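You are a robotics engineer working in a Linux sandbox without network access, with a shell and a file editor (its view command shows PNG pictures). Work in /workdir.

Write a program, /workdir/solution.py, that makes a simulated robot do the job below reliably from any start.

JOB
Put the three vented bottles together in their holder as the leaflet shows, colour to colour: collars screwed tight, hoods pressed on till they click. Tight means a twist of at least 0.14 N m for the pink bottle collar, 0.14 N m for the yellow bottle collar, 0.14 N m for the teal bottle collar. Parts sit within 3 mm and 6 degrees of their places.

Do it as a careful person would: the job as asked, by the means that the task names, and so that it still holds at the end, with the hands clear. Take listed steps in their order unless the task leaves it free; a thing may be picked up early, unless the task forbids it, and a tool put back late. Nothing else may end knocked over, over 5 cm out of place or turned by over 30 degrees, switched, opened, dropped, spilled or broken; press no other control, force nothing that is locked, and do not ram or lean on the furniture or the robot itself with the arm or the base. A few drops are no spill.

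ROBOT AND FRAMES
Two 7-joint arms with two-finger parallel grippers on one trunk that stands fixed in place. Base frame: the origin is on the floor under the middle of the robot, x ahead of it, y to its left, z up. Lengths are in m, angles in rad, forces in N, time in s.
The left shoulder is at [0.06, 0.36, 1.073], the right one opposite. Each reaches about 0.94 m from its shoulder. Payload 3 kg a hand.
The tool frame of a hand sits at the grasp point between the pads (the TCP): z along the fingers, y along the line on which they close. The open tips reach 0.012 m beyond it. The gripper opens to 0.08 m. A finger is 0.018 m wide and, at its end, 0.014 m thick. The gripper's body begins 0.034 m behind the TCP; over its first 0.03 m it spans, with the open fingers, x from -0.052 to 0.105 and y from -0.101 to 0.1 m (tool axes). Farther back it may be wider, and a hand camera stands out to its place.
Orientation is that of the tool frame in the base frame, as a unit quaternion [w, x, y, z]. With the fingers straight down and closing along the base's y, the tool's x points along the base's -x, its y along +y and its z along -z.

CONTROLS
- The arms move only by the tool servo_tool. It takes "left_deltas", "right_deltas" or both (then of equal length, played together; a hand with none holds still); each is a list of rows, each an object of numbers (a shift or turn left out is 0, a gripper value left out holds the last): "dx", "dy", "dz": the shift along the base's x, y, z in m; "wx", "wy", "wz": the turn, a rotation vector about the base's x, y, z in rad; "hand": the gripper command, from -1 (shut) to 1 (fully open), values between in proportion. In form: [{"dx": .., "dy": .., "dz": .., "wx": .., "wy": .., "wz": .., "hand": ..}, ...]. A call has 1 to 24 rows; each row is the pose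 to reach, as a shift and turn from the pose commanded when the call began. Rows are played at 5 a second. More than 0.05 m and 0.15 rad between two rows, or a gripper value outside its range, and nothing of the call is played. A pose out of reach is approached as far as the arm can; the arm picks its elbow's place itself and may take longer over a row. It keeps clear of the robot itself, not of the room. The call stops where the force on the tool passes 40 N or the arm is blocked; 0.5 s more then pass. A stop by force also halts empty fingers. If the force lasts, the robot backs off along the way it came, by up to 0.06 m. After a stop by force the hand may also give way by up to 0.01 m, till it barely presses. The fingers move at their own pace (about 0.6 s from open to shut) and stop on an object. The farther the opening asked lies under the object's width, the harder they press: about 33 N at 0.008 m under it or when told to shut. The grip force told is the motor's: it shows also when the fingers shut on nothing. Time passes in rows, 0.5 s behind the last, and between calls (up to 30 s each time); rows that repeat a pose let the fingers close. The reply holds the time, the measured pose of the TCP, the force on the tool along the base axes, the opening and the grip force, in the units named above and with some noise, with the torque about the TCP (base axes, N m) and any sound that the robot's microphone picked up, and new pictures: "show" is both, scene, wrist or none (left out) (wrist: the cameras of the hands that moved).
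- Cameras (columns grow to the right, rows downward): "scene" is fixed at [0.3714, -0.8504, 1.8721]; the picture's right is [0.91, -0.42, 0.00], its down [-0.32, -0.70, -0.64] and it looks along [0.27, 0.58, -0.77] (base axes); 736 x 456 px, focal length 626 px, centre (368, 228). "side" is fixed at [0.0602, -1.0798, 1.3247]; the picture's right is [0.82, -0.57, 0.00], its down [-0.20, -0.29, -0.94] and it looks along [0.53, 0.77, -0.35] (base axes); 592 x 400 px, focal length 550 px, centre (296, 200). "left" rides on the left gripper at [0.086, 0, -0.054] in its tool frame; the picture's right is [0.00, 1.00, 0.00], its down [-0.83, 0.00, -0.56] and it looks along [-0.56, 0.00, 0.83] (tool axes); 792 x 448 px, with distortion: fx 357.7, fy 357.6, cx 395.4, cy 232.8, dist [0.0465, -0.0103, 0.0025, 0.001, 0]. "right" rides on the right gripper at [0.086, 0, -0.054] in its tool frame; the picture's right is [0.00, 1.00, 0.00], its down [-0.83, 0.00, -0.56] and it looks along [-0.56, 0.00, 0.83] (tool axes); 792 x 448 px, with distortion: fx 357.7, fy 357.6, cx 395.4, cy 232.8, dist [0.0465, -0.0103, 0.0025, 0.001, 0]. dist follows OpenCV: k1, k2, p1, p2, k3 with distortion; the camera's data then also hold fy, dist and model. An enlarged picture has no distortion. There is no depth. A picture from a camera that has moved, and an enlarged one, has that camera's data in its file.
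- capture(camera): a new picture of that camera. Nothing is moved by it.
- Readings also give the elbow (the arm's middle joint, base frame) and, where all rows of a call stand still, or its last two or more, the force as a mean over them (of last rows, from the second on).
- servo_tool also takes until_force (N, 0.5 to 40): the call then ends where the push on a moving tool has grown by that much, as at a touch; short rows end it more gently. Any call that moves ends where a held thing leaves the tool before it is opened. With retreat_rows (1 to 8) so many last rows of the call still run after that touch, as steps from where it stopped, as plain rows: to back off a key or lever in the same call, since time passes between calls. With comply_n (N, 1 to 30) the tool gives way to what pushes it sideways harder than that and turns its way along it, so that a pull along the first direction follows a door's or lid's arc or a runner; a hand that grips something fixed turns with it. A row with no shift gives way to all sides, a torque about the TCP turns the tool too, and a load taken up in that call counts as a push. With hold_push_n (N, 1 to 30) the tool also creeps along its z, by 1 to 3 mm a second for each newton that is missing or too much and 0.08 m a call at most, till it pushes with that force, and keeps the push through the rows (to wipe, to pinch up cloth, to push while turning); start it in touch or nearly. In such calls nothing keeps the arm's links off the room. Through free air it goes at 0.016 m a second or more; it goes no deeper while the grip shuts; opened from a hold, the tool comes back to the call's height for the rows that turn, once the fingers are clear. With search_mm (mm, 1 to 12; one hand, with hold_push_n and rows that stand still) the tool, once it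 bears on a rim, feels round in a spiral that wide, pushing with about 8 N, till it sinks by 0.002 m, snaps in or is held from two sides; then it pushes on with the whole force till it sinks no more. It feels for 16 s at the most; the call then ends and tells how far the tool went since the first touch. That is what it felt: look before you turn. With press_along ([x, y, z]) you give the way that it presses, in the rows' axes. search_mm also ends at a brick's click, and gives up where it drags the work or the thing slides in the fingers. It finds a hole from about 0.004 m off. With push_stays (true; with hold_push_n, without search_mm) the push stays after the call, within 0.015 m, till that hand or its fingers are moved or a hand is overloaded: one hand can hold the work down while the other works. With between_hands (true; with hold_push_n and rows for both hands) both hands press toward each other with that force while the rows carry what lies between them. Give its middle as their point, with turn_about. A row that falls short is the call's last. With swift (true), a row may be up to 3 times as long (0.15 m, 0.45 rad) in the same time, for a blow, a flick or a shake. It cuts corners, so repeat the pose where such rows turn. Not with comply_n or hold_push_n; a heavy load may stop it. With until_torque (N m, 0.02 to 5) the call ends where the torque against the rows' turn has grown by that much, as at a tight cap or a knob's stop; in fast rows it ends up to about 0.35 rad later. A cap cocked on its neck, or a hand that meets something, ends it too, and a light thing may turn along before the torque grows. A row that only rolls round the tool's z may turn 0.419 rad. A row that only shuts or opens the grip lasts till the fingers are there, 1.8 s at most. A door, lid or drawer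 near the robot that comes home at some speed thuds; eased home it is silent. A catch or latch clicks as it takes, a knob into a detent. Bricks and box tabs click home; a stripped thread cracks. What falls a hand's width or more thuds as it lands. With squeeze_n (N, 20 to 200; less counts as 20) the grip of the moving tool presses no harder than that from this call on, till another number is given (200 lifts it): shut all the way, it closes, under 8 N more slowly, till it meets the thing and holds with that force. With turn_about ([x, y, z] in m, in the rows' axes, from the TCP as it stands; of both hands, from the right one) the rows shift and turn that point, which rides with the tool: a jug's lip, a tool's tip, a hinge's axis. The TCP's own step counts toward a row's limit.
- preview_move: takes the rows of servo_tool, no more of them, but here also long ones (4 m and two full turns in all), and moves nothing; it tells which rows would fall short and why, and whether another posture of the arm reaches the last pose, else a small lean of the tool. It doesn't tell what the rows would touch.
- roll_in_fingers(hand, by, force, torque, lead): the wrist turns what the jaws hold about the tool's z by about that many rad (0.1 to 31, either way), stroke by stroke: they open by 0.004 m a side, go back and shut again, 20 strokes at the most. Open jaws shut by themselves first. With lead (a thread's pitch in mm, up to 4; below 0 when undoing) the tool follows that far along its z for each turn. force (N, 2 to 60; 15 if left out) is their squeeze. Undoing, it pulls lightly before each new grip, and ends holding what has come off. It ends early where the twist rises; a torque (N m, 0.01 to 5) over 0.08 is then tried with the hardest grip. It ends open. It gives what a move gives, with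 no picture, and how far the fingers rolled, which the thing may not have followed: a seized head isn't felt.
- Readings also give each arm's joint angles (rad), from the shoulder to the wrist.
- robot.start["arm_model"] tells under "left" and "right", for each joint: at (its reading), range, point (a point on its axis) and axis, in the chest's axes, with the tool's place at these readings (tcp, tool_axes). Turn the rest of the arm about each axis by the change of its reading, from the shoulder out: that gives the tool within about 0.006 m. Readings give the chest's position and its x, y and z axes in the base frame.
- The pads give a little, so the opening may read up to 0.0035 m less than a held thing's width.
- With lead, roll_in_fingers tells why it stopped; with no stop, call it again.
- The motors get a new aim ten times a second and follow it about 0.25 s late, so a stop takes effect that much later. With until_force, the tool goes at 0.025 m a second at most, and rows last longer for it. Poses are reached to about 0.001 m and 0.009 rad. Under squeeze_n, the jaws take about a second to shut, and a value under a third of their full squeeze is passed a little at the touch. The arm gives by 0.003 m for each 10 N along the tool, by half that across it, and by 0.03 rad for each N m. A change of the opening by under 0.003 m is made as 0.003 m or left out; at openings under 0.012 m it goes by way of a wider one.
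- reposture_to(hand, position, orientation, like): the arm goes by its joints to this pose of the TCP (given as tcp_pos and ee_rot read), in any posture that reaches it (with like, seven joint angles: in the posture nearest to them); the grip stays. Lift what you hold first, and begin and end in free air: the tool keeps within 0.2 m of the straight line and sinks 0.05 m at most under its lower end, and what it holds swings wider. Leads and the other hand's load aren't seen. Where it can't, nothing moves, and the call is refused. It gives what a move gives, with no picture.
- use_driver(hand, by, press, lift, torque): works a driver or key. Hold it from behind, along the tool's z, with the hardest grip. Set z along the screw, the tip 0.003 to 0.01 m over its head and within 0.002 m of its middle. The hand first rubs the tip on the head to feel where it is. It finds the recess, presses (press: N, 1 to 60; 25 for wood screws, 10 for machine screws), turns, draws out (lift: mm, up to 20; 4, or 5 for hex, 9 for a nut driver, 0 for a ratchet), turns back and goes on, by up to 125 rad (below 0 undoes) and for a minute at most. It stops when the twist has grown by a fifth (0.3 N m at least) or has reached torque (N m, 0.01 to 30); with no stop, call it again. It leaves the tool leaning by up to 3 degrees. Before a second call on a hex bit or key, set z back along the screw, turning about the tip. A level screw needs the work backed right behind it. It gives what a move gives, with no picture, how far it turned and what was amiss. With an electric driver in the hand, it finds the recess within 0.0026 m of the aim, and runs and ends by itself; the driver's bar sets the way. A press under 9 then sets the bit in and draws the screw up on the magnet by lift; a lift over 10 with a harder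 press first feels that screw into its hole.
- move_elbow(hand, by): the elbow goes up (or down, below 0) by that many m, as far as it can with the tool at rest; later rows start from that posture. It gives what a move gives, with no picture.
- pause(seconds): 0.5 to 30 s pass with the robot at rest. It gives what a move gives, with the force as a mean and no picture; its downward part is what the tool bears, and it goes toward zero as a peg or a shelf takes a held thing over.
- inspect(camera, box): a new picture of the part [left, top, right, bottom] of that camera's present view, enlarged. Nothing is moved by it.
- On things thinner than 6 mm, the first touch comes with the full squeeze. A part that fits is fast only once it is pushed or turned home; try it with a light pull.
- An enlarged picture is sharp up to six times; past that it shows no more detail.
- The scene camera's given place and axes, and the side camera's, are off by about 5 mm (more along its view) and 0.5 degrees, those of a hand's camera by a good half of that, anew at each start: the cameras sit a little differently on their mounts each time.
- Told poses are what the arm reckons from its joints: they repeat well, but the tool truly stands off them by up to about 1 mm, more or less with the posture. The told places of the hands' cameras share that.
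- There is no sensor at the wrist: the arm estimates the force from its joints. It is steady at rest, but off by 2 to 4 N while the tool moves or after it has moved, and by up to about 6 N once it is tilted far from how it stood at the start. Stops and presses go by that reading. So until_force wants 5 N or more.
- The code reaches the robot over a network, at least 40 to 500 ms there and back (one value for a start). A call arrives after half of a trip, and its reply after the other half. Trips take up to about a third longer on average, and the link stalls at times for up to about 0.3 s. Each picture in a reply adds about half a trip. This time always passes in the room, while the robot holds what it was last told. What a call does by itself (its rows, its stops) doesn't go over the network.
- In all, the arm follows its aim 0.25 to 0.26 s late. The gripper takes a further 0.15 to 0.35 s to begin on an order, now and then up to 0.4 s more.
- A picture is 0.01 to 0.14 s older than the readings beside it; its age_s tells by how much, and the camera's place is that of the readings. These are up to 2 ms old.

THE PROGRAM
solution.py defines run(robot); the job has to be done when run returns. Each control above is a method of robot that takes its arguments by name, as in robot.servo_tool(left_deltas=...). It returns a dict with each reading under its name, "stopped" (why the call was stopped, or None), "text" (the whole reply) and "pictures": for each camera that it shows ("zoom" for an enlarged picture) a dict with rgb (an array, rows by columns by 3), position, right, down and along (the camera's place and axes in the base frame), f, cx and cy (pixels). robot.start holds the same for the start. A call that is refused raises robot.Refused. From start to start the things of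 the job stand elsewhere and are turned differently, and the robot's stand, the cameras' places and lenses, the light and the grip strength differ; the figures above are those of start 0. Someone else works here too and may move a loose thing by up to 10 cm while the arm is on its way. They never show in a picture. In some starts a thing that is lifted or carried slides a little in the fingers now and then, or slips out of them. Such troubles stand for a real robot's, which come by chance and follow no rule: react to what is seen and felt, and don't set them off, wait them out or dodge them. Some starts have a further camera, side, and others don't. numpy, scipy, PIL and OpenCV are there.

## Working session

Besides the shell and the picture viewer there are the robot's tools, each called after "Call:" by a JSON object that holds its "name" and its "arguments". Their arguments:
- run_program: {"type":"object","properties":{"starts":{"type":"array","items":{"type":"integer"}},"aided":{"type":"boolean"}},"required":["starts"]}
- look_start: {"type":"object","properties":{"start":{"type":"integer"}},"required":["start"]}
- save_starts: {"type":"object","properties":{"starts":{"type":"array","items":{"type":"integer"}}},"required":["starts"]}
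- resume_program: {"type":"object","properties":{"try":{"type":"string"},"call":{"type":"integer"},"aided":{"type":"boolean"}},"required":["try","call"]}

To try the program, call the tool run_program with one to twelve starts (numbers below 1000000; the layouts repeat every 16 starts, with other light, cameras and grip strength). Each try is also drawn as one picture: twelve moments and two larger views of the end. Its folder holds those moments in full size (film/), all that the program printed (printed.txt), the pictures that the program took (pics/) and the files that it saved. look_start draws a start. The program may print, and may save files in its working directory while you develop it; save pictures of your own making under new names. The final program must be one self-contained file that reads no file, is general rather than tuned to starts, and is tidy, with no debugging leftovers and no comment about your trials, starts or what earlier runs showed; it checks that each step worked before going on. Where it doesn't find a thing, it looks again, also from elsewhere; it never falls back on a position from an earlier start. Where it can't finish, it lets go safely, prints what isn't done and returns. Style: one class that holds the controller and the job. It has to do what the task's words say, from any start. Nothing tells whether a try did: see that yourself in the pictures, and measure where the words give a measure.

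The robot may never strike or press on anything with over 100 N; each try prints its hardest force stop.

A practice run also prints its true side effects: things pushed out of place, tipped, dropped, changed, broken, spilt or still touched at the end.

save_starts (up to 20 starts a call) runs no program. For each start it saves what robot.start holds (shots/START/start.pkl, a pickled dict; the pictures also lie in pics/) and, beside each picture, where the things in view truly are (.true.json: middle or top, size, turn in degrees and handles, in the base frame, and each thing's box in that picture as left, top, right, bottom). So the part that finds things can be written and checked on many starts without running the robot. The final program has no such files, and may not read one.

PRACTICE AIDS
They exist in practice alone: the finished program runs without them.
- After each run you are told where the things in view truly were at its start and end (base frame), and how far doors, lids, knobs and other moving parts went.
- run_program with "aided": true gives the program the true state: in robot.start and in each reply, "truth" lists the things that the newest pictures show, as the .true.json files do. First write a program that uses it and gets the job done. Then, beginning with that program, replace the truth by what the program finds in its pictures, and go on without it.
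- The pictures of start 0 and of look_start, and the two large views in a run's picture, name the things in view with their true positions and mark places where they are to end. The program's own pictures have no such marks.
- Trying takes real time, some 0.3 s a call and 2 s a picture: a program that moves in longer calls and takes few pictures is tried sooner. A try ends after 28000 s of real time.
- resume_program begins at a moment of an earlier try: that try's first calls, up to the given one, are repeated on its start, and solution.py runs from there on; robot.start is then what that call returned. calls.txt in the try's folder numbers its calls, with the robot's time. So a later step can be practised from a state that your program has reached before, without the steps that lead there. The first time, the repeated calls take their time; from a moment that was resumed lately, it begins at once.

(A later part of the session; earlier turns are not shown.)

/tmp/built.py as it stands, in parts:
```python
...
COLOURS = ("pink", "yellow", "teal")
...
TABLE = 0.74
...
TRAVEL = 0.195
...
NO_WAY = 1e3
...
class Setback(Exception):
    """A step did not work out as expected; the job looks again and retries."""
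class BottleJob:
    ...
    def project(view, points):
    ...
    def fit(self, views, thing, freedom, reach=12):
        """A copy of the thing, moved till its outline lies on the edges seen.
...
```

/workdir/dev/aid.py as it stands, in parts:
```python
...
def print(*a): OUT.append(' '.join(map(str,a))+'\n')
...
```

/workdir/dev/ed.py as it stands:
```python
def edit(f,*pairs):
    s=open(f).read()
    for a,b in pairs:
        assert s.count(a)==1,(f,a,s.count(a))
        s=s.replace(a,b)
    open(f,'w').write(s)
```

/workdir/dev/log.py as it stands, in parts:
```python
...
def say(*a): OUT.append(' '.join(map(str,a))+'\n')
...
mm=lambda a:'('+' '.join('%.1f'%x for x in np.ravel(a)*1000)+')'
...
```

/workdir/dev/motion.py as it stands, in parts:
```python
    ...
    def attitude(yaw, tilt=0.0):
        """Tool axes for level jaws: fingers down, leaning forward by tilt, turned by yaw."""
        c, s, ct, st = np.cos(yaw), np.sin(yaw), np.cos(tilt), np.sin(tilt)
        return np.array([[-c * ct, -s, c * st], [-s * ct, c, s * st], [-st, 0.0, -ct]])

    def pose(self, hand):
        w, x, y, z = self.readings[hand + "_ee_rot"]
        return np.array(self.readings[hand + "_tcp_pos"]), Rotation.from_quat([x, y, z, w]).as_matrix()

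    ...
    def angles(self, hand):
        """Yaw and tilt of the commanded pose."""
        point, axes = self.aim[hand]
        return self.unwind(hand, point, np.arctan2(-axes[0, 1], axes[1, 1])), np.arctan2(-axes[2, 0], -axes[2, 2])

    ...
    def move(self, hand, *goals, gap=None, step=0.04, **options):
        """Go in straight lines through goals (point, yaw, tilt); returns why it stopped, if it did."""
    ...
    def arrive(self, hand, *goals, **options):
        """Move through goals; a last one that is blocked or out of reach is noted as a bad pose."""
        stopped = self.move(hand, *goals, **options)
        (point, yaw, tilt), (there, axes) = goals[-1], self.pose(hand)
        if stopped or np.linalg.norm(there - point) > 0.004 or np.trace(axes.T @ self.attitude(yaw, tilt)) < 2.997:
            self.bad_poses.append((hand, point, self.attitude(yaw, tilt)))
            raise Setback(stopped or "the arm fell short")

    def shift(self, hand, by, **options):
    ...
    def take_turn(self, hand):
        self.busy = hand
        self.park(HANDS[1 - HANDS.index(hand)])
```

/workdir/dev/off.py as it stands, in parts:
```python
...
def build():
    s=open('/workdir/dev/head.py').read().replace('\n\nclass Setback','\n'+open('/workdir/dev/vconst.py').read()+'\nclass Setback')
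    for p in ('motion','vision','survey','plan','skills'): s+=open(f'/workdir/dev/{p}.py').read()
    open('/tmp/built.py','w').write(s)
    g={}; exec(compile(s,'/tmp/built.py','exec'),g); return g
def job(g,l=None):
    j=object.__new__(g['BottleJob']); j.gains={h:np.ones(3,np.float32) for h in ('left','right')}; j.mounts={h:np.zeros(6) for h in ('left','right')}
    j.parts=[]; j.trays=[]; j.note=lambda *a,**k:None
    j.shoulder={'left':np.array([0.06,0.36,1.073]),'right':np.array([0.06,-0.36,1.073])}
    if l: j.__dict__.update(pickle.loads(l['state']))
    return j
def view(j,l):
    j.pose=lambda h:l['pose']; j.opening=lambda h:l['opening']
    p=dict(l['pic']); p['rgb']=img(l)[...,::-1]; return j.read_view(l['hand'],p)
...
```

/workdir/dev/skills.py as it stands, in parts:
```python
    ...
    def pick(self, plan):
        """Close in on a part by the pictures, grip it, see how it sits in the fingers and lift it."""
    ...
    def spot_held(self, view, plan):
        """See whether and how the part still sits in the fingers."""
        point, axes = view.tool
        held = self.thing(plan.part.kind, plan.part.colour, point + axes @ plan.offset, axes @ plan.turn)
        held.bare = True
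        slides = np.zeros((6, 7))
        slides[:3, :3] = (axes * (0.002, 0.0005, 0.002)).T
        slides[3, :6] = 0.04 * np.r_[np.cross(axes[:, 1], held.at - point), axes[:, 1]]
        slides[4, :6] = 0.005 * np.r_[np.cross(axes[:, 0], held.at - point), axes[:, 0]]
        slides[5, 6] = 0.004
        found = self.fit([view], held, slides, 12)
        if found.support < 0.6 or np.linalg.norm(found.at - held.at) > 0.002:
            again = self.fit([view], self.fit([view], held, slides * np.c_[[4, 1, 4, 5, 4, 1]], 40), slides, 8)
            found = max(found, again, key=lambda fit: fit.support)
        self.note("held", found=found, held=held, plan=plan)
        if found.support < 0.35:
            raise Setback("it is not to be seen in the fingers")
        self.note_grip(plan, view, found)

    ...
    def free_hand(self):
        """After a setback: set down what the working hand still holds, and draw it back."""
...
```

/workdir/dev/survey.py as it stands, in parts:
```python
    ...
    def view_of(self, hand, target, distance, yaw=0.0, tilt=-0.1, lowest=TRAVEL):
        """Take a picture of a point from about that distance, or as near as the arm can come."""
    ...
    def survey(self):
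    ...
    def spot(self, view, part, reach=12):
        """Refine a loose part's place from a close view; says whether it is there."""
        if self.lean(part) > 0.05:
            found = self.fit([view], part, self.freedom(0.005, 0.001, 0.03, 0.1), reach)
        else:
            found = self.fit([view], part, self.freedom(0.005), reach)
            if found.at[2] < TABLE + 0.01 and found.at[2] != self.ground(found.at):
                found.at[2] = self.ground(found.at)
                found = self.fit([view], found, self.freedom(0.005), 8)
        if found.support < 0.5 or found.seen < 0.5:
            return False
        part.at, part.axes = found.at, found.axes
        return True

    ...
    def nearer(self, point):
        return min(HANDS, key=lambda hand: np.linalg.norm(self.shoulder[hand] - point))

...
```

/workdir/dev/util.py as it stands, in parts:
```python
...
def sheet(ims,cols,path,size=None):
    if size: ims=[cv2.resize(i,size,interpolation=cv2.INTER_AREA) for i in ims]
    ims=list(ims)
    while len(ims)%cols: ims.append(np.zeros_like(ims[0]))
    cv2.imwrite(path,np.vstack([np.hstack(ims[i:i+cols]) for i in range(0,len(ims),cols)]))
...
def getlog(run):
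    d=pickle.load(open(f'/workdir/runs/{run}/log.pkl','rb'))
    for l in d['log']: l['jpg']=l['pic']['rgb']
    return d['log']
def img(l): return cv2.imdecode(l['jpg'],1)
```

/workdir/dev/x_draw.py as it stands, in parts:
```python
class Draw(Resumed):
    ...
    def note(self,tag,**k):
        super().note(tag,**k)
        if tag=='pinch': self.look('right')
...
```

View /tmp/s.png

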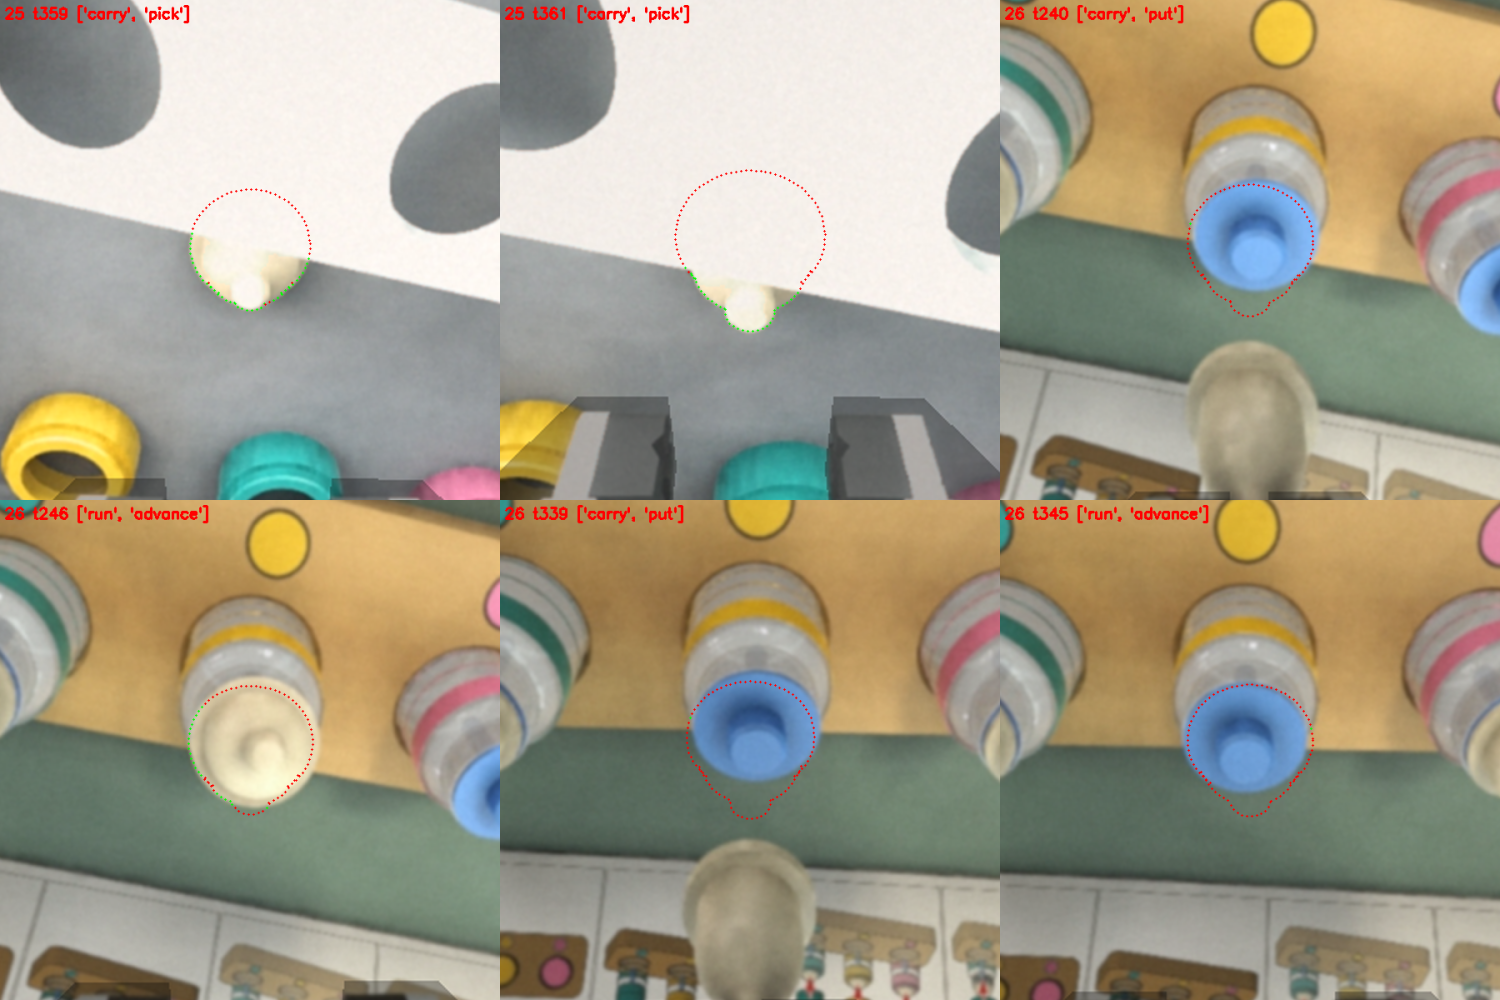

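```bash
cd /workdir/dev; cat > t_d.py <<'E'
from off import *
import glob,re,os
for d in sorted(glob.glob('../runs/0[12]*')):
    if not os.path.exists(d+'/out.txt') or not os.path.exists(d+'/log.pkl'): continue
    T=open(d+'/out.txt').read().split('\n'); 
    try: L=getlog(os.path.basename(d))
    except Exception: continue
    kind=None
    for t in T:
        m=re.match(r'\[(\d+)\] (\w+) (.*)',t)
        if not m: continue
        c,tag,rest=int(m[1]),m[2],m[3]
        if tag=='plan': kind=rest.split()[1]
        if kind=='teat' and tag in('pick','held'):
            l=min(L,key=lambda l:abs(l['clock']-c))
            if tag=='pick': o0=l['opening']; det=re.search(r'det\S+',rest)[0]; e0=re.search(r'err\(.*?\)',rest)
            else: print(d[-11:],'o %.1f -> %.1f'%(o0*1e3,l['opening']*1e3),det,e0 and e0[0],rest[:75])
E
python3 t_d.py
```

```text
012_start12 o 6.6 -> 6.6 det0.69 err(0.1 -0.2 0.0) d(1.6 0.2 -0.1) lean0.019 det0.69 s0.82/0.64 err(-1.3 -0.9 1.4) tt0
012_start12 o 7.0 -> 7.0 det0.72 err(-0.7 -0.3 0.0) d(0.5 0.3 -0.4) lean0.004 det0.72 s0.84/0.64 err(-0.9 -0.2 0.8) tt0
012_start12 o 6.2 -> 6.2 det0.67 err(-0.9 -0.5 0.0) d(-1.5 -0.8 -0.2) lean0.071 det0.67 s0.47/0.70 err(-0.2 -0.3 0.5) tt1
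012_start12 o 6.2 -> 6.2 det0.67 err(-0.9 -0.5 0.0) d(1.6 0.3 0.0) lean0.060 det0.67 s0.72/0.74 err(-1.3 -0.8 -0.0) tt1
012_start12 o 6.6 -> 6.6 det0.69 err(-0.6 -0.1 0.0) d(0.0 -0.1 -0.6) lean0.003 det0.69 s0.86/0.62 err(-0.8 0.4 0.8) tt0
/013_start0 o 7.2 -> 6.8 det0.72 err(-1.8 -0.5 0.0) d(1.3 0.9 0.4) lean0.000 det0.72 s0.87/0.67 err(-1.9 0.1 0.3) tt0
/013_start0 o 7.2 -> 7.2 det0.73 err(-0.9 -0.0 -0.0) d(0.2 -0.0 -0.4) lean0.010 det0.73 s0.56/0.71 err(-1.6 -0.3 0.1) tt0
/013_start0 o 7.2 -> 6.8 det0.72 err(-1.4 -0.0 0.0) d(0.5 0.8 -0.7) lean0.003 det0.72 s0.81/0.65 err(-1.4 -0.4 -0.1) tt0
/013_start0 o 7.6 -> 7.2 det0.73 err(1.3 -1.7 0.0) d(-0.4 0.6 0.5) lean0.011 det0.73 s0.86/0.64 err(1.5 -0.8 0.4) tt0
/013_start2 o 7.0 -> 6.7 det0.72 err(2.1 -1.2 -0.0) d(1.4 -0.5 0.6) lean0.009 det0.72 s0.91/0.64 err(0.3 -0.8 -0.4) tt0
/013_start2 o 7.5 -> 7.0 det0.73 err(0.3 0.9 0.0) d(-0.9 0.7 0.4) lean0.011 det0.73 s0.57/0.69 err(1.0 1.6 -1.0) tt1
/013_start2 o 7.5 -> 7.0 det0.73 err(0.3 0.9 0.0) d(-0.4 -0.3 1.5) lean0.025 det0.73 s0.67/0.71 err(1.8 1.4 -1.7) tt0
/013_start2 o 7.8 -> 7.0 det0.73 err(0.6 1.0 -0.0) d(-0.5 0.1 0.6) lean0.015 det0.73 s0.69/0.65 err(0.9 1.5 -0.4) tt0
/013_start2 o 6.7 -> 6.7 det0.72 err(-0.1 -1.0 -0.0) d(-1.4 0.2 -0.0) lean0.112 det0.72 s0.55/0.70 err(-0.2 -0.8 -0.6) tt0
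/013_start3 o 7.0 -> 6.9 det0.73 err(2.5 0.2 -1.0) d(0.4 0.4 -0.3) lean0.013 det0.73 s0.91/0.64 err(2.0 0.7 -0.5) tt0
/013_start3 o 6.9 -> 6.9 det0.72 err(-1.3 -0.8 -0.0) d(0.1 -0.0 0.2) lean0.005 det0.72 s0.93/0.65 err(-1.1 -0.1 -0.4) tt0
/013_start5 o 7.0 -> 7.0 det0.71 err(0.4 -0.5 -0.0) d(2.3 -0.6 -2.2) lean0.025 det0.71 s0.81/0.62 err(-1.5 -0.5 2.5) tt0
/013_start5 o 6.7 -> 6.7 det0.70 err(1.0 1.0 -0.0) d(0.5 -0.0 0.3) lean0.008 det0.70 s0.93/0.66 err(-0.0 0.8 -0.1) tt1
/013_start5 o 7.0 -> 6.3 det0.69 err(0.3 0.7 -0.0) d(0.3 0.5 0.2) lean0.004 det0.69 s0.86/0.64 err(0.5 0.5 -0.5) tt0
020_start17 o 7.3 -> 6.5 det0.72 err(0.7 -0.3 0.0) d(-1.3 0.5 1.7) lean0.070 det0.72 s0.66/0.74 err(2.1 -0.9 -1.4) tt0
020_start17 o 7.3 -> 7.0 det0.73 err(1.1 -0.5 0.0) d(0.2 1.4 -0.3) lean0.073 det0.73 s0.68/0.68 err(-0.8 0.8 0.9) tt0
020_start17 o 7.2 -> 6.4 det0.70 err(0.5 -0.7 -0.0) d(1.1 0.7 -0.3) lean0.007 det0.70 s0.80/0.64 err(0.3 -1.1 -0.3) tt0
020_start17 o 6.8 -> 6.8 det0.72 err(0.5 0.2 0.0) d(0.6 -0.2 0.0) lean0.006 det0.72 s0.81/0.64 err(0.2 0.8 -0.4) tt1
020_start20 o 7.1 -> 6.8 det0.73 err(2.8 -0.7 0.0) d(-0.5 1.7 -0.9) lean0.057 det0.73 s0.57/0.72 err(1.7 2.2 0.3) tt0
020_start20 o 6.5 -> 6.5 det0.71 err(-1.6 0.4 0.0) d(-0.4 1.2 -0.7) lean0.065 det0.71 s0.66/0.70 err(-2.4 -0.6 0.9) tt0
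020_start20 o 6.8 -> 6.5 det0.69 err(-1.4 0.2 0.0) d(0.7 -0.4 0.2) lean0.005 det0.69 s0.74/0.65 err(-1.9 -0.2 0.5) tt0
020_start20 o 6.8 -> 6.5 det0.69 err(2.3 0.4 0.0) d(1.4 0.3 0.6) lean0.015 det0.69 s0.79/0.66 err(0.7 1.3 1.7) tt0
020_start22 o 6.7 -> 6.7 det0.70 err(-0.8 0.4 -0.0) d(1.1 1.0 0.4) lean0.005 det0.70 s0.80/0.65 err(-0.9 0.1 0.3) tt0
020_start22 o 7.0 -> 6.7 det0.71 err(0.0 0.8 0.0) d(1.2 -0.2 0.3) lean0.008 det0.71 s0.89/0.65 err(-1.0 0.5 -0.3) tt0
020_start25 o 6.5 -> 6.5 det0.68 err(-0.1 -1.3 0.0) d(0.8 0.4 1.0) lean0.007 det0.68 s0.89/0.66 err(-1.5 -0.1 -0.3) tt0
020_start25 o 7.0 -> 7.0 det0.71 err(-1.0 -0.5 -0.0) d(0.6 0.2 0.5) lean0.011 det0.71 s0.85/0.66 err(-2.0 -0.6 0.1) tt0
020_start26 o 7.5 -> 6.6 det0.70 err(-1.4 0.7 0.0) d(0.6 0.1 0.7) lean0.006 det0.70 s0.67/0.64 err(-2.1 0.5 -0.5) tt0
020_start26 o 6.4 -> 6.4 det0.67 err(-1.2 0.1 -0.0) d(-2.5 0.3 4.7) lean0.034 det0.67 s0.52/0.70 err(1.8 0.5 -3.9) tt0
020_start26 o 7.5 -> 9.7 det0.81 err(0.4 -0.4 0.1) d(18.8 1.4 -22.2) lean0.211 det0.77 s0.91/0.42 err(7.8 7.6 25.0) tt9
020_start26 o 6.4 -> 6.4 det0.68 err(0.5 -0.4 0.0) d(0.6 1.2 1.1) lean0.020 det0.68 s0.63/0.67 err(-1.1 -0.8 1.7) tt1
020_start26 o 7.3 -> 6.2 det0.72 err(-0.6 -0.3 -0.0) d(-3.8 0.7 5.2) lean0.071 det0.72 s0.74/0.74 err(2.1 0.6 -4.3) tt0
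020_start27 o 7.0 -> 6.6 det0.70 err(-0.9 1.5 -0.0) d(0.2 0.7 1.0) lean0.008 det0.70 s0.77/0.73 err(-0.2 1.2 -0.3) tt0
020_start27 o 7.2 -> 6.4 det0.70 err(0.1 -1.7 -0.0) d(1.1 1.5 0.6) lean0.008 det0.70 s0.84/0.64 err(0.4 -1.1 -0.6) tt0
020_start27 o 7.0 -> 6.8 det0.71 err(-0.3 2.1 0.0) d(0.3 0.0 -0.1) lean0.003 det0.71 s0.91/0.65 err(-0.6 1.3 -0.0) tt0
```

```bash
cd /workdir/dev; cat > t_d.py <<'E'
from off import *
import glob,re,os
NAMES={'bottle':'vented','vent':'vent tube','teat':'teat','collar':'collar','hood':'hood'}
rows=[]
for d in sorted(glob.glob('../runs/0[12]*')):
    try: L=getlog(os.path.basename(d))
    except Exception: continue
    last=None
    for l in L:
        st=l['stack']
        if not l['truth']: continue
        p,ax=l['pose']
        t=min((t for t in l['truth'] if any(n in t['name'] for n in NAMES.values())),key=lambda t:np.linalg.norm(np.array(t['centre'])-p),default=None)
        if t is None: continue
        rel=ax.T@(np.array(t['centre'])-p)
        if st[-2]=='pick' and st[-1]=='look': last=(t['name'],rel,t['tilt'])
        elif 'put' in st[-3:] and st[-2]=='view_from' and last and last[0]==t['name']:
            rows.append((d[-11:],round(l['clock']),t['name'],((rel-last[1])*1e3).round(1),t['tilt'])); last=None
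a=np.array([r[3] for r in rows]); print(len(rows),np.percentile(np.abs(a),[50,90,97],axis=0))
for r in rows:
    if np.linalg.norm(r[3])>2.2 or r[4]>2: print(*r)
print(L[5]['truth'][0])
E
python3 t_d.py
```

```text
Traceback (most recent call last):
  File "/workdir/dev/t_d.py", line 12, in <module>
    p,ax=l['pose']
    ^^^^
TypeError: cannot unpack non-iterable NoneType object
```

```bash
cd /workdir/dev; sed -i "s/if not l\['truth'\]: continue/if not l['truth'] or l['pose'] is None: continue/" t_d.py; python3 t_d.py
```

```text
Traceback (most recent call last):
  File "/workdir/dev/t_d.py", line 19, in <module>
    a=np.array([r[3] for r in rows]); print(len(rows),np.percentile(np.abs(a),[50,90,97],axis=0))
                                                      ~~~~~~~~~~~~~^^^^^^^^^^^^^^^^^^^^^^^^^^^^^
IndexError: index -1 is out of bounds for axis 0 with size 0
```

```bash
cd /workdir/dev; python3 -c "
from off import *
L=getlog('020_start26')
for l in L[20:27]: print(l['stack'])
print(L[20]['truth'][0])"
```

```text
['run', 'advance', 'carry', 'pick', 'view_from']
['run', 'run', 'advance', 'carry', 'pick']
['run', 'advance', 'carry', 'put', 'view_from']
['<module>', 'run', 'run', 'advance', 'carry']
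['run', 'advance', 'carry', 'pick', 'view_from']
['run', 'advance', 'carry', 'pick', 'view_from']
['run', 'run', 'advance', 'carry', 'pick']
{'name': 'bamboo bottle holder', 'centre': [0.782, -0.028, 0.758], 'size': [0.275, 0.105, 0.036], 'yaw': -90.0, 'tilt': 0, 'foot_top_z': [0.74, 0.776]}
```

```bash
cd /workdir/dev; sed -i "s/if st\[-2\]=='pick' and st\[-1\]=='look'/if st[-1]=='pick'/; s/elif 'put' in st\[-3:\] and st\[-2\]=='view_from'/elif st[-2:]==['put','view_from']/" t_d.py; python3 t_d.py
```

```text
165 [[0.4   0.5   0.4  ]
 [1.    1.3   1.06 ]
 [1.6   1.6   1.608]]
/013_start0 773 teal bottle hood [-0.8  1.3  1.7] 0
020_start20 323 latex teat [-0.4 -0.7  2.3] 0
020_start20 839 pink bottle collar [2.6 0.3 2.1] 2
020_start22 269 teal bottle collar [-2.4 -0.9 -0.9] 0
020_start22 639 pink bottle hood [0.3 2.3 4.8] 12
020_start26 275 latex teat [ 1.  -0.1 -0.1] 9
020_start26 316 latex teat [-0.7  1.5  3. ] 1
{'name': 'bamboo bottle holder', 'centre': [0.641, 0.113, 0.758], 'size': [0.275, 0.105, 0.036], 'yaw': -90.0, 'tilt': 0, 'foot_top_z': [0.74, 0.776]}
```

```bash
cd /workdir/runs/020_start22; ls; awk '$0 ~ / (29[0-9]|30[01])\.[0-9]/' calls.txt | cut -c1-260 | head; sed -n 1,3p calls.txt | cut -c1-300
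```

```text
calls.txt
film
film.png
log.pkl
out.txt
pics
printed.txt
solution.py
209 292.9 s servo_tool
210 294.4 s servo_tool
211 299.2 s servo_tool
212 300.3 s servo_tool
213 301.8 s servo_tool
1 1.4 s servo_tool
2 3.1 s servo_tool
3 3.3 s capture
```

```bash
cd /workdir/dev; cp -r /workdir/dev/*.py /workdir/dev/v1/ 2>/dev/null; python3 - <<'E'
from ed import edit
edit('motion.py',
('''        stopped = self.move(hand, *goals, **options)
        (point, yaw, tilt), (there, axes) = goals[-1], self.pose(hand)
        if stopped or np.linalg.norm(there - point) > 0.004 or np.trace(axes.T @ self.attitude(yaw, tilt)) < 2.997:
            self.bad_poses.append((hand, point, self.attitude(yaw, tilt)))
            raise Setback(stopped or "the arm fell short")
''','''        point, wanted = goals[-1][0], self.attitude(*goals[-1][1:])
        for way in (goals, goals[-1:]):
            stopped = self.move(hand, *way, **options)
            if stopped:
                break
            there, axes = self.pose(hand)
            if np.linalg.norm(there - point) < 0.004 and np.trace(axes.T @ wanted) > 2.996:
                return
            self.note("again", miss=there - point, trace=np.trace(axes.T @ wanted))
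        self.bad_poses.append((hand, point, wanted))
        raise Setback(stopped or "the arm fell short")
'''))
edit('survey.py',('if found.support < 0.5 or found.seen < 0.5:','if found.support < 0.5 or found.support * found.seen < 0.22:'))
edit('skills.py',('''        found = self.fit([view], held, slides, 12)
        if found.support < 0.6 or np.linalg.norm(found.at - held.at) > 0.002:
            again = self.fit([view], self.fit([view], held, slides * np.c_[[4, 1, 4, 5, 4, 1]], 40), slides, 8)
            found = max(found, again, key=lambda fit: fit.support)
''','''        found = self.fit([view], held, slides[[1, 2, 5]], 10)
        if found.support < 0.4 or np.linalg.norm(found.at - held.at) > 0.0022:
            far = self.fit([view], held, slides * np.c_[[4, 1, 4, 5, 4, 1]], 40)
            slid = max(self.fit([view], held, slides, 12), self.fit([view], far, slides, 8), key=lambda fit: fit.support)
            found = slid if slid.support > found.support + 0.08 else found
'''),('slides[5, 6] = 0.004','slides[5, 6] = 0.05 if held.kind == "teat" else 0.004'))
E
cat > x_drop.py <<'E'
class Drop(Logged):
    def run(self):
        self.survey(); rng=np.random.default_rng(int(self.holder[0]*1e5))
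        self.open_wells=lambda kind: list(COLOURS)
        for kind in ('hood','collar','teat','vent','bottle'):
            for part in [p for p in self.parts if p.kind==kind]:
                try:
                    plan=self.plan([part])
                    if plan.cost>=NO_WAY: continue
                    self.take_turn(plan.hand); self.pick(plan); h=plan.hand
                    a=self.aim[h][0].copy(); a[2]=TABLE+TRAVEL; yaw,tilt=self.angles(h)
                    b=np.r_[plan.goal[:2],a[2]]; f=rng.uniform(0.05,0.6); c=a+f*(b-a)
                    d=(b-a)/np.linalg.norm(b-a)
                    self.move(h,(a,yaw,tilt))
                    n=int(np.linalg.norm(c-a)/0.04)+1
                    poses=[(a+d*0.035*(i+1),self.attitude(yaw,tilt)) for i in range(n+2)]
                    rows=self.rows(h,poses)
                    for r in rows[max(n-3,0):]: r['hand']=1.0
                    self.readings.update(self.robot.servo_tool(**{h+'_deltas':rows})); self.aim[h]=self.pose(h); self.load=None
                    self.robot.pause(seconds=3)
                    v=self.view_of(h,np.r_[c[:2],TABLE],0.4)
                    c2=[t for t in self.truth if NAMES[kind] in t['name'] and (part.colour is None or part.colour in t['name'])]
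                    if part.colour is None: c2=[t for t in c2 if all(np.linalg.norm(np.array(t['centre'][:2])-q.at[:2])>0.012 for q in self.parts if q.kind==kind and q is not part)]
                    if not c2: say('drop',kind,'LOST',c.round(3)); part.astray=True; continue
                    t=min(c2,key=lambda t:np.linalg.norm(np.array(t['centre'][:2])-c[:2])); at=np.array(t['centre'])
                    say(f"[{self.readings['clock']:.0f}] drop",kind,part.colour,'tilt',t['tilt'],'z',at[2],'off',mm((at-c)[:2]))
                    part.at=at; part.astray=True
                    hh=self.nearer(at)
                    self.view_of(hh,at,0.3); self.view_of(hh,at,0.24,0.6)
                except Setback as e:
                    say('SETBACK',kind,str(e)[:60]); self.free_hand()
JOB=Drop
E
./build.sh x_drop.py
```

```text
(no output)
```

Call:
{"name": "run_program", "arguments": {"starts": [0,1,2,3], "aided": true}}

```text
start 0: the program ran to its end; ended at 411 s after 287 calls; force stops 0; side effects: none; picture: runs/021_start0/film.png
truly, at the start (base frame, m): bamboo bottle holder middle [0.782, 0.043, 0.758], turned -90.0 degrees; pink vented bottle middle [0.752, 0.283, 0.787], turned -90.0 degrees; blue vent tube middle [0.677, -0.192, 0.78], turned -87.0 degrees; latex teat middle [0.682, -0.267, 0.761], turned -87.0 degrees; yellow vented bottle middle [0.837, 0.283, 0.787], turned -90.0 degrees; blue vent tube middle [0.762, -0.187, 0.78], turned -87.0 degrees; latex teat middle [0.767, -0.262, 0.761], turned -87.0 degrees; teal vented bottle middle [0.667, 0.283, 0.787], turned -90.0 degrees; blue vent tube middle [0.847, -0.182, 0.78], turned -87.0 degrees; latex teat middle [0.851, -0.257, 0.761], turned -87.0 degrees; pink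 bottle collar middle [0.856, -0.335, 0.755], turned -132.0 degrees; pink bottle hood middle [0.837, 0.376, 0.762], turned -135.0 degrees; yellow bottle collar middle [0.686, -0.345, 0.755], turned -132.0 degrees; yellow bottle hood middle [0.752, 0.376, 0.762], turned -135.0 degrees; teal bottle collar middle [0.771, -0.34, 0.755], turned -132.0 degrees; teal bottle hood middle [0.667, 0.376, 0.762], turned -135.0 degrees
truly, at the end (base frame, m): bamboo bottle holder middle [0.782, 0.042, 0.758], turned -90.0 degrees; pink vented bottle middle [0.829, 0.303, 0.769], turned -35.0 degrees; blue vent tube middle [0.7, -0.122, 0.759], turned 166.0 degrees; latex teat middle [0.686, -0.26, 0.755], turned 37.0 degrees; yellow vented bottle middle [0.886, 0.259, 0.779], turned -89.0 degrees; blue vent tube middle [0.782, -0.12, 0.771], turned 129.0 degrees; latex teat middle [0.766, -0.262, 0.761], turned -87.0 degrees; teal vented bottle middle [0.686, 0.286, 0.787], turned -87.0 degrees; blue vent tube middle [0.883, -0.027, 0.753], turned -37.0 degrees; latex teat middle [0.851, -0.257, 0.761], turned -86.0 degrees; pink bottle collar middle [0.847, -0.257, 0.756], turned -133.0 degrees; pink bottle hood middle [0.84, 0.394, 0.762], turned 109.0 degrees; yellow bottle collar middle [0.72, -0.203, 0.809], turned -127.0 degrees; yellow bottle hood middle [0.781, 0.205, 0.758], turned -148.0 degrees; teal bottle collar middle [0.781, -0.265, 0.77], turned 134.0 degrees; teal bottle hood middle [0.784, 0.403, 0.762], turned -178.0 degrees

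start 1: the program ran to its end; ended at 433 s after 307 calls; force stops 0; side effects: none; picture: runs/021_start1/film.png
truly, at the start (base frame, m): bamboo bottle holder middle [0.782, 0.113, 0.758], turned -90.0 degrees; pink vented bottle middle [0.752, 0.353, 0.787], turned -90.0 degrees; blue vent tube middle [0.667, -0.112, 0.78], turned -90.0 degrees; latex teat middle [0.667, -0.187, 0.761], turned -90.0 degrees; yellow vented bottle middle [0.837, 0.353, 0.787], turned -90.0 degrees; blue vent tube middle [0.752, -0.112, 0.78], turned -90.0 degrees; latex teat middle [0.752, -0.187, 0.761], turned -90.0 degrees; teal vented bottle middle [0.667, 0.353, 0.787], turned -90.0 degrees; blue vent tube middle [0.837, -0.112, 0.78], turned -90.0 degrees; latex teat middle [0.837, -0.187, 0.761], turned -90.0 degrees; pink bottle collar middle [0.837, -0.265, 0.755], turned -135.0 degrees; pink bottle hood middle [0.837, 0.446, 0.762], turned -135.0 degrees; yellow bottle collar middle [0.667, -0.265, 0.755], turned -135.0 degrees; yellow bottle hood middle [0.752, 0.446, 0.762], turned -135.0 degrees; teal bottle collar middle [0.752, -0.265, 0.755], turned -135.0 degrees; teal bottle hood middle [0.667, 0.446, 0.762], turned -135.0 degrees
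truly, at the end (base frame, m): bamboo bottle holder middle [0.782, 0.113, 0.758], turned -90.0 degrees; pink vented bottle middle [0.76, 0.392, 0.77], turned -180.0 degrees; blue vent tube middle [0.713, 0.094, 0.753], turned -49.0 degrees; latex teat middle [0.702, -0.165, 0.755], turned 17.0 degrees; yellow vented bottle middle [0.839, 0.373, 0.769], turned -4.0 degrees; blue vent tube middle [0.775, 0.01, 0.776], turned 158.0 degrees; latex teat middle [0.752, -0.187, 0.761], turned -89.0 degrees; teal vented bottle middle [0.688, 0.369, 0.787], turned -63.0 degrees; blue vent tube middle [0.845, -0.007, 0.767], turned 4.0 degrees; latex teat middle [0.829, -0.177, 0.755], turned 113.0 degrees; pink bottle collar middle [0.802, -0.22, 0.755], turned -145.0 degrees; pink bottle hood middle [0.841, 0.466, 0.762], turned 158.0 degrees; yellow bottle collar middle [0.667, -0.242, 0.755], turned -134.0 degrees; yellow bottle hood middle [0.821, 0.422, 0.769], turned 40.0 degrees; teal bottle collar middle [0.754, -0.229, 0.764], turned -133.0 degrees; teal bottle hood middle [0.678, 0.415, 0.762], turned -135.0 degrees

start 2: the program ran to its end; ended at 478 s after 273 calls; force stops 0; side effects: none; picture: runs/021_start2/film.png
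truly, at the start (base frame, m): bamboo bottle holder middle [0.746, 0.085, 0.758], turned -94.0 degrees; pink vented bottle middle [0.716, 0.318, 0.787], turned -90.0 degrees; blue vent tube middle [0.631, -0.148, 0.78], turned -90.0 degrees; latex teat middle [0.631, -0.223, 0.761], turned -90.0 degrees; yellow vented bottle middle [0.801, 0.318, 0.787], turned -90.0 degrees; blue vent tube middle [0.716, -0.148, 0.78], turned -90.0 degrees; latex teat middle [0.716, -0.223, 0.761], turned -90.0 degrees; teal vented bottle middle [0.631, 0.318, 0.787], turned -90.0 degrees; blue vent tube middle [0.801, -0.148, 0.78], turned -90.0 degrees; latex teat middle [0.801, -0.223, 0.761], turned -90.0 degrees; pink bottle collar middle [0.801, -0.301, 0.755], turned -135.0 degrees; pink bottle hood middle [0.801, 0.411, 0.762], turned -135.0 degrees; yellow bottle collar middle [0.631, -0.301, 0.755], turned -135.0 degrees; yellow bottle hood middle [0.716, 0.411, 0.762], turned -135.0 degrees; teal bottle collar middle [0.716, -0.301, 0.755], turned -135.0 degrees; teal bottle hood middle [0.631, 0.411, 0.762], turned -135.0 degrees
truly, at the end (base frame, m):

start 3: the program ran to its end; ended at 568 s after 287 calls; force stops 0; side effects: wj feeder2 on the floor; picture: runs/021_start3/film.png
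truly, at the start (base frame, m): bamboo bottle holder middle [0.711, 0.113, 0.758], turned -90.0 degrees; pink vented bottle middle [0.681, 0.353, 0.787], turned -90.0 degrees; blue vent tube middle [0.596, -0.112, 0.78], turned -90.0 degrees; latex teat middle [0.596, -0.187, 0.761], turned -90.0 degrees; yellow vented bottle middle [0.766, 0.353, 0.787], turned -90.0 degrees; blue vent tube middle [0.681, -0.112, 0.78], turned -90.0 degrees; latex teat middle [0.681, -0.187, 0.761], turned -90.0 degrees; teal vented bottle middle [0.596, 0.353, 0.787], turned -90.0 degrees; blue vent tube middle [0.766, -0.112, 0.78], turned -90.0 degrees; latex teat middle [0.766, -0.187, 0.761], turned -90.0 degrees; pink bottle collar middle [0.766, -0.265, 0.755], turned -135.0 degrees; pink bottle hood middle [0.766, 0.446, 0.762], turned -135.0 degrees; yellow bottle collar middle [0.596, -0.265, 0.755], turned -135.0 degrees; yellow bottle hood middle [0.681, 0.446, 0.762], turned -135.0 degrees; teal bottle collar middle [0.681, -0.265, 0.755], turned -135.0 degrees; teal bottle hood middle [0.596, 0.446, 0.762], turned -135.0 degrees
truly, at the end (base frame, m):
```

```bash
cd /workdir/runs; for d in 021_*; do echo == $d; grep -E "drop|SETBACK|Error" $d/out.txt | cut -c1-90 | sed 's/\] drop//' | tr '\n' ';'; echo; done
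```

```text
== 021_start0
[89 hood pink tilt 180 z 0.762 off (-10.4 73.0);[118 hood yellow tilt 142 z 0.766 off (32.1 1.9);[143 hood teal tilt 180 z 0.762 off (96.3 94.1);[173 collar yellow tilt 0 z 0.809 off (-27.5 -78.6);[200 collar pink tilt 3 z 0.756 off (4.8 -2.8);[227 collar teal tilt 121 z 0.77 off (7.5 17.2);SETBACK teat it is not where it was;[255 teat None tilt 117 z 0.755 off (-26.6 -55.0);SETBACK teat stopped in row 5 (right hand): the force on the tool changed;[287 vent None tilt 137 z 0.768 off (56.9 57.3);[311 vent None tilt 88 z 0.759 off (12.9 56.1);[334 vent None tilt 180 z 0.771 off (-55.8 42.7);[361 bottle yellow tilt 90 z 0.779 off (57.0 22.3);[383 bottle pink tilt 90 z 0.769 off (64.7 63.6);[407 bottle teal tilt 0 z 0.787 off (-15.8 100.7);
== 021_start1
[96 hood pink tilt 180 z 0.762 off (4.9 35.6);[122 hood yellow tilt 179 z 0.762 off (58.3 87.7);[147 hood teal tilt 0 z 0.762 off (-6.8 25.1);[173 collar yellow tilt 0 z 0.755 off (3.3 -94.6);[199 collar pink tilt 0 z 0.755 off (17.3 -39.0);[224 collar teal tilt 26 z 0.765 off (-3.4 -5.9);SETBACK teat stopped in row 8 (right hand): the force on the tool changed;[257 teat None tilt 118 z 0.755 off (-18.6 -70.6);[281 teat None tilt 117 z 0.755 off (10.4 -80.2);[303 vent None tilt 138 z 0.776 off (11.0 79.1);[330 vent None tilt 71 z 0.753 off (3.1 98.3);[358 vent None tilt 137 z 0.767 off (16.2 80.4);[385 bottle pink tilt 90 z 0.77 off (-14.3 121.6);[407 bottle yellow tilt 90 z 0.769 off (6.5 44.8);[430 bottle teal tilt 57 z 0.787 off (12.0 44.0);
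== 021_start2
[113 hood pink tilt 0 z 0.762 off (-11.8 10.7);[146 hood yellow tilt 120 z 0.767 off (87.0 119.2);[177 hood teal tilt 0 z 0.762 off (1.1 2.1);[209 collar yellow tilt 0 z 0.755 off (-17.9 -66.2);[243 collar pink tilt 0 z 0.755 off (8.1 1.8);[272 collar teal tilt 180 z 0.755 off (22.7 -82.0);SETBACK teat it is not where it was;[306 teat None tilt 0 z 0.815 off (-9.0 -12.8);SETBACK teat stopped in row 8 (right hand): the force on the tool changed;[345 vent None tilt 137 z 0.771 off (0.1 -19.0);drop vent LOST [ 0.663 -0.089  0.935];drop vent LOST [ 0.787 -0.103  0.935];drop bottle LOST [0.728 0.282 0.935];drop bottle LOST [0.798 0.297 0.935];drop bottle LOST [0.703 0.124 0.935];
== 021_start3
[124 hood pink tilt 0 z 0.758 off (31.6 179.4);[162 hood yellow tilt 140 z 0.763 off (46.1 -4.0);[196 hood teal tilt 13 z 0.767 off (-19.7 85.1);[233 collar pink tilt 0 z 0.755 off (12.9 -44.3);[267 collar yellow tilt 3 z 0.756 off (1.7 -8.8);[301 collar teal tilt 32 z 0.767 off (-9.6 -37.6);SETBACK teat it is not where it was;SETBACK teat it is not where it was;[352 teat None tilt 118 z 0.755 off (-63.7 -94.9);[391 vent None tilt 137 z 0.771 off (-1.2 -23.8);[430 vent None tilt 107 z 0.778 off (-20.8 -27.8);[468 vent None tilt 137 z 0.771 off (-22.9 1.3);[504 bottle pink tilt 43 z 0.789 off (5.8 -59.3);[535 bottle yellow tilt 90 z 0.769 off (-86.0 44.2);drop bottle LOST [0.631 0.263 0.935];
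```

```bash
cd /workdir/dev; cat > drops.py <<'E'
from off import *
import re,glob,os
NAMES={'bottle':'vented','vent':'vent tube','teat':'teat','collar':'collar','hood':'hood'}
def drops():
    for d in sorted(glob.glob('../runs/021_*')):
        L=getlog(os.path.basename(d))
        for t in open(d+'/out.txt'):
            m=re.match(r'\[(\d+)\] drop (\w+) (\w+) tilt (\d+) z (\S+)',t)
            if not m: continue
            i=min(range(len(L)),key=lambda i:abs(L[i]['clock']-int(m[1])))
            kind,col=m[2],None if m[3]=='None' else m[3]
            if i+2>=len(L) or not L[i+1]['truth']: continue
            c=[x for x in L[i+1]['truth'] if NAMES[kind] in x['name'] and (col is None or col in x['name']) and abs(x['tilt']-int(m[4]))<4 and abs(x['centre'][2]-float(m[5]))<0.002]
            if not c: continue
            p,ax=L[i+1]['pose']; aim=p+ax@np.array([0.086-0.141,0,-0.054+0.265])
            yield d[-1]+'/'+m[1],kind,col,min(c,key=lambda x:np.linalg.norm(x['centre']-aim)),L[i+1],L[i+2]
if __name__=='__main__':
    g=build(); ims=[]
    for name,kind,col,t,a,b in drops():
        j=job(g,b); v=view(j,b); p=j.project(v,np.array(t['centre'])).astype(int); h=80
        im=cv2.copyMakeBorder(img(b),h,h,h,h,0)[p[1]:p[1]+2*h,p[0]:p[0]+2*h].copy(); cv2.putText(im,f"{name} {t['tilt']}",(2,12),0,0.45,(0,0,255),1); ims.append(im)
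    sheet(ims,10,'/tmp/s.png',(160,160)); print(len(ims))
E
python3 drops.py
```

```text
47
```

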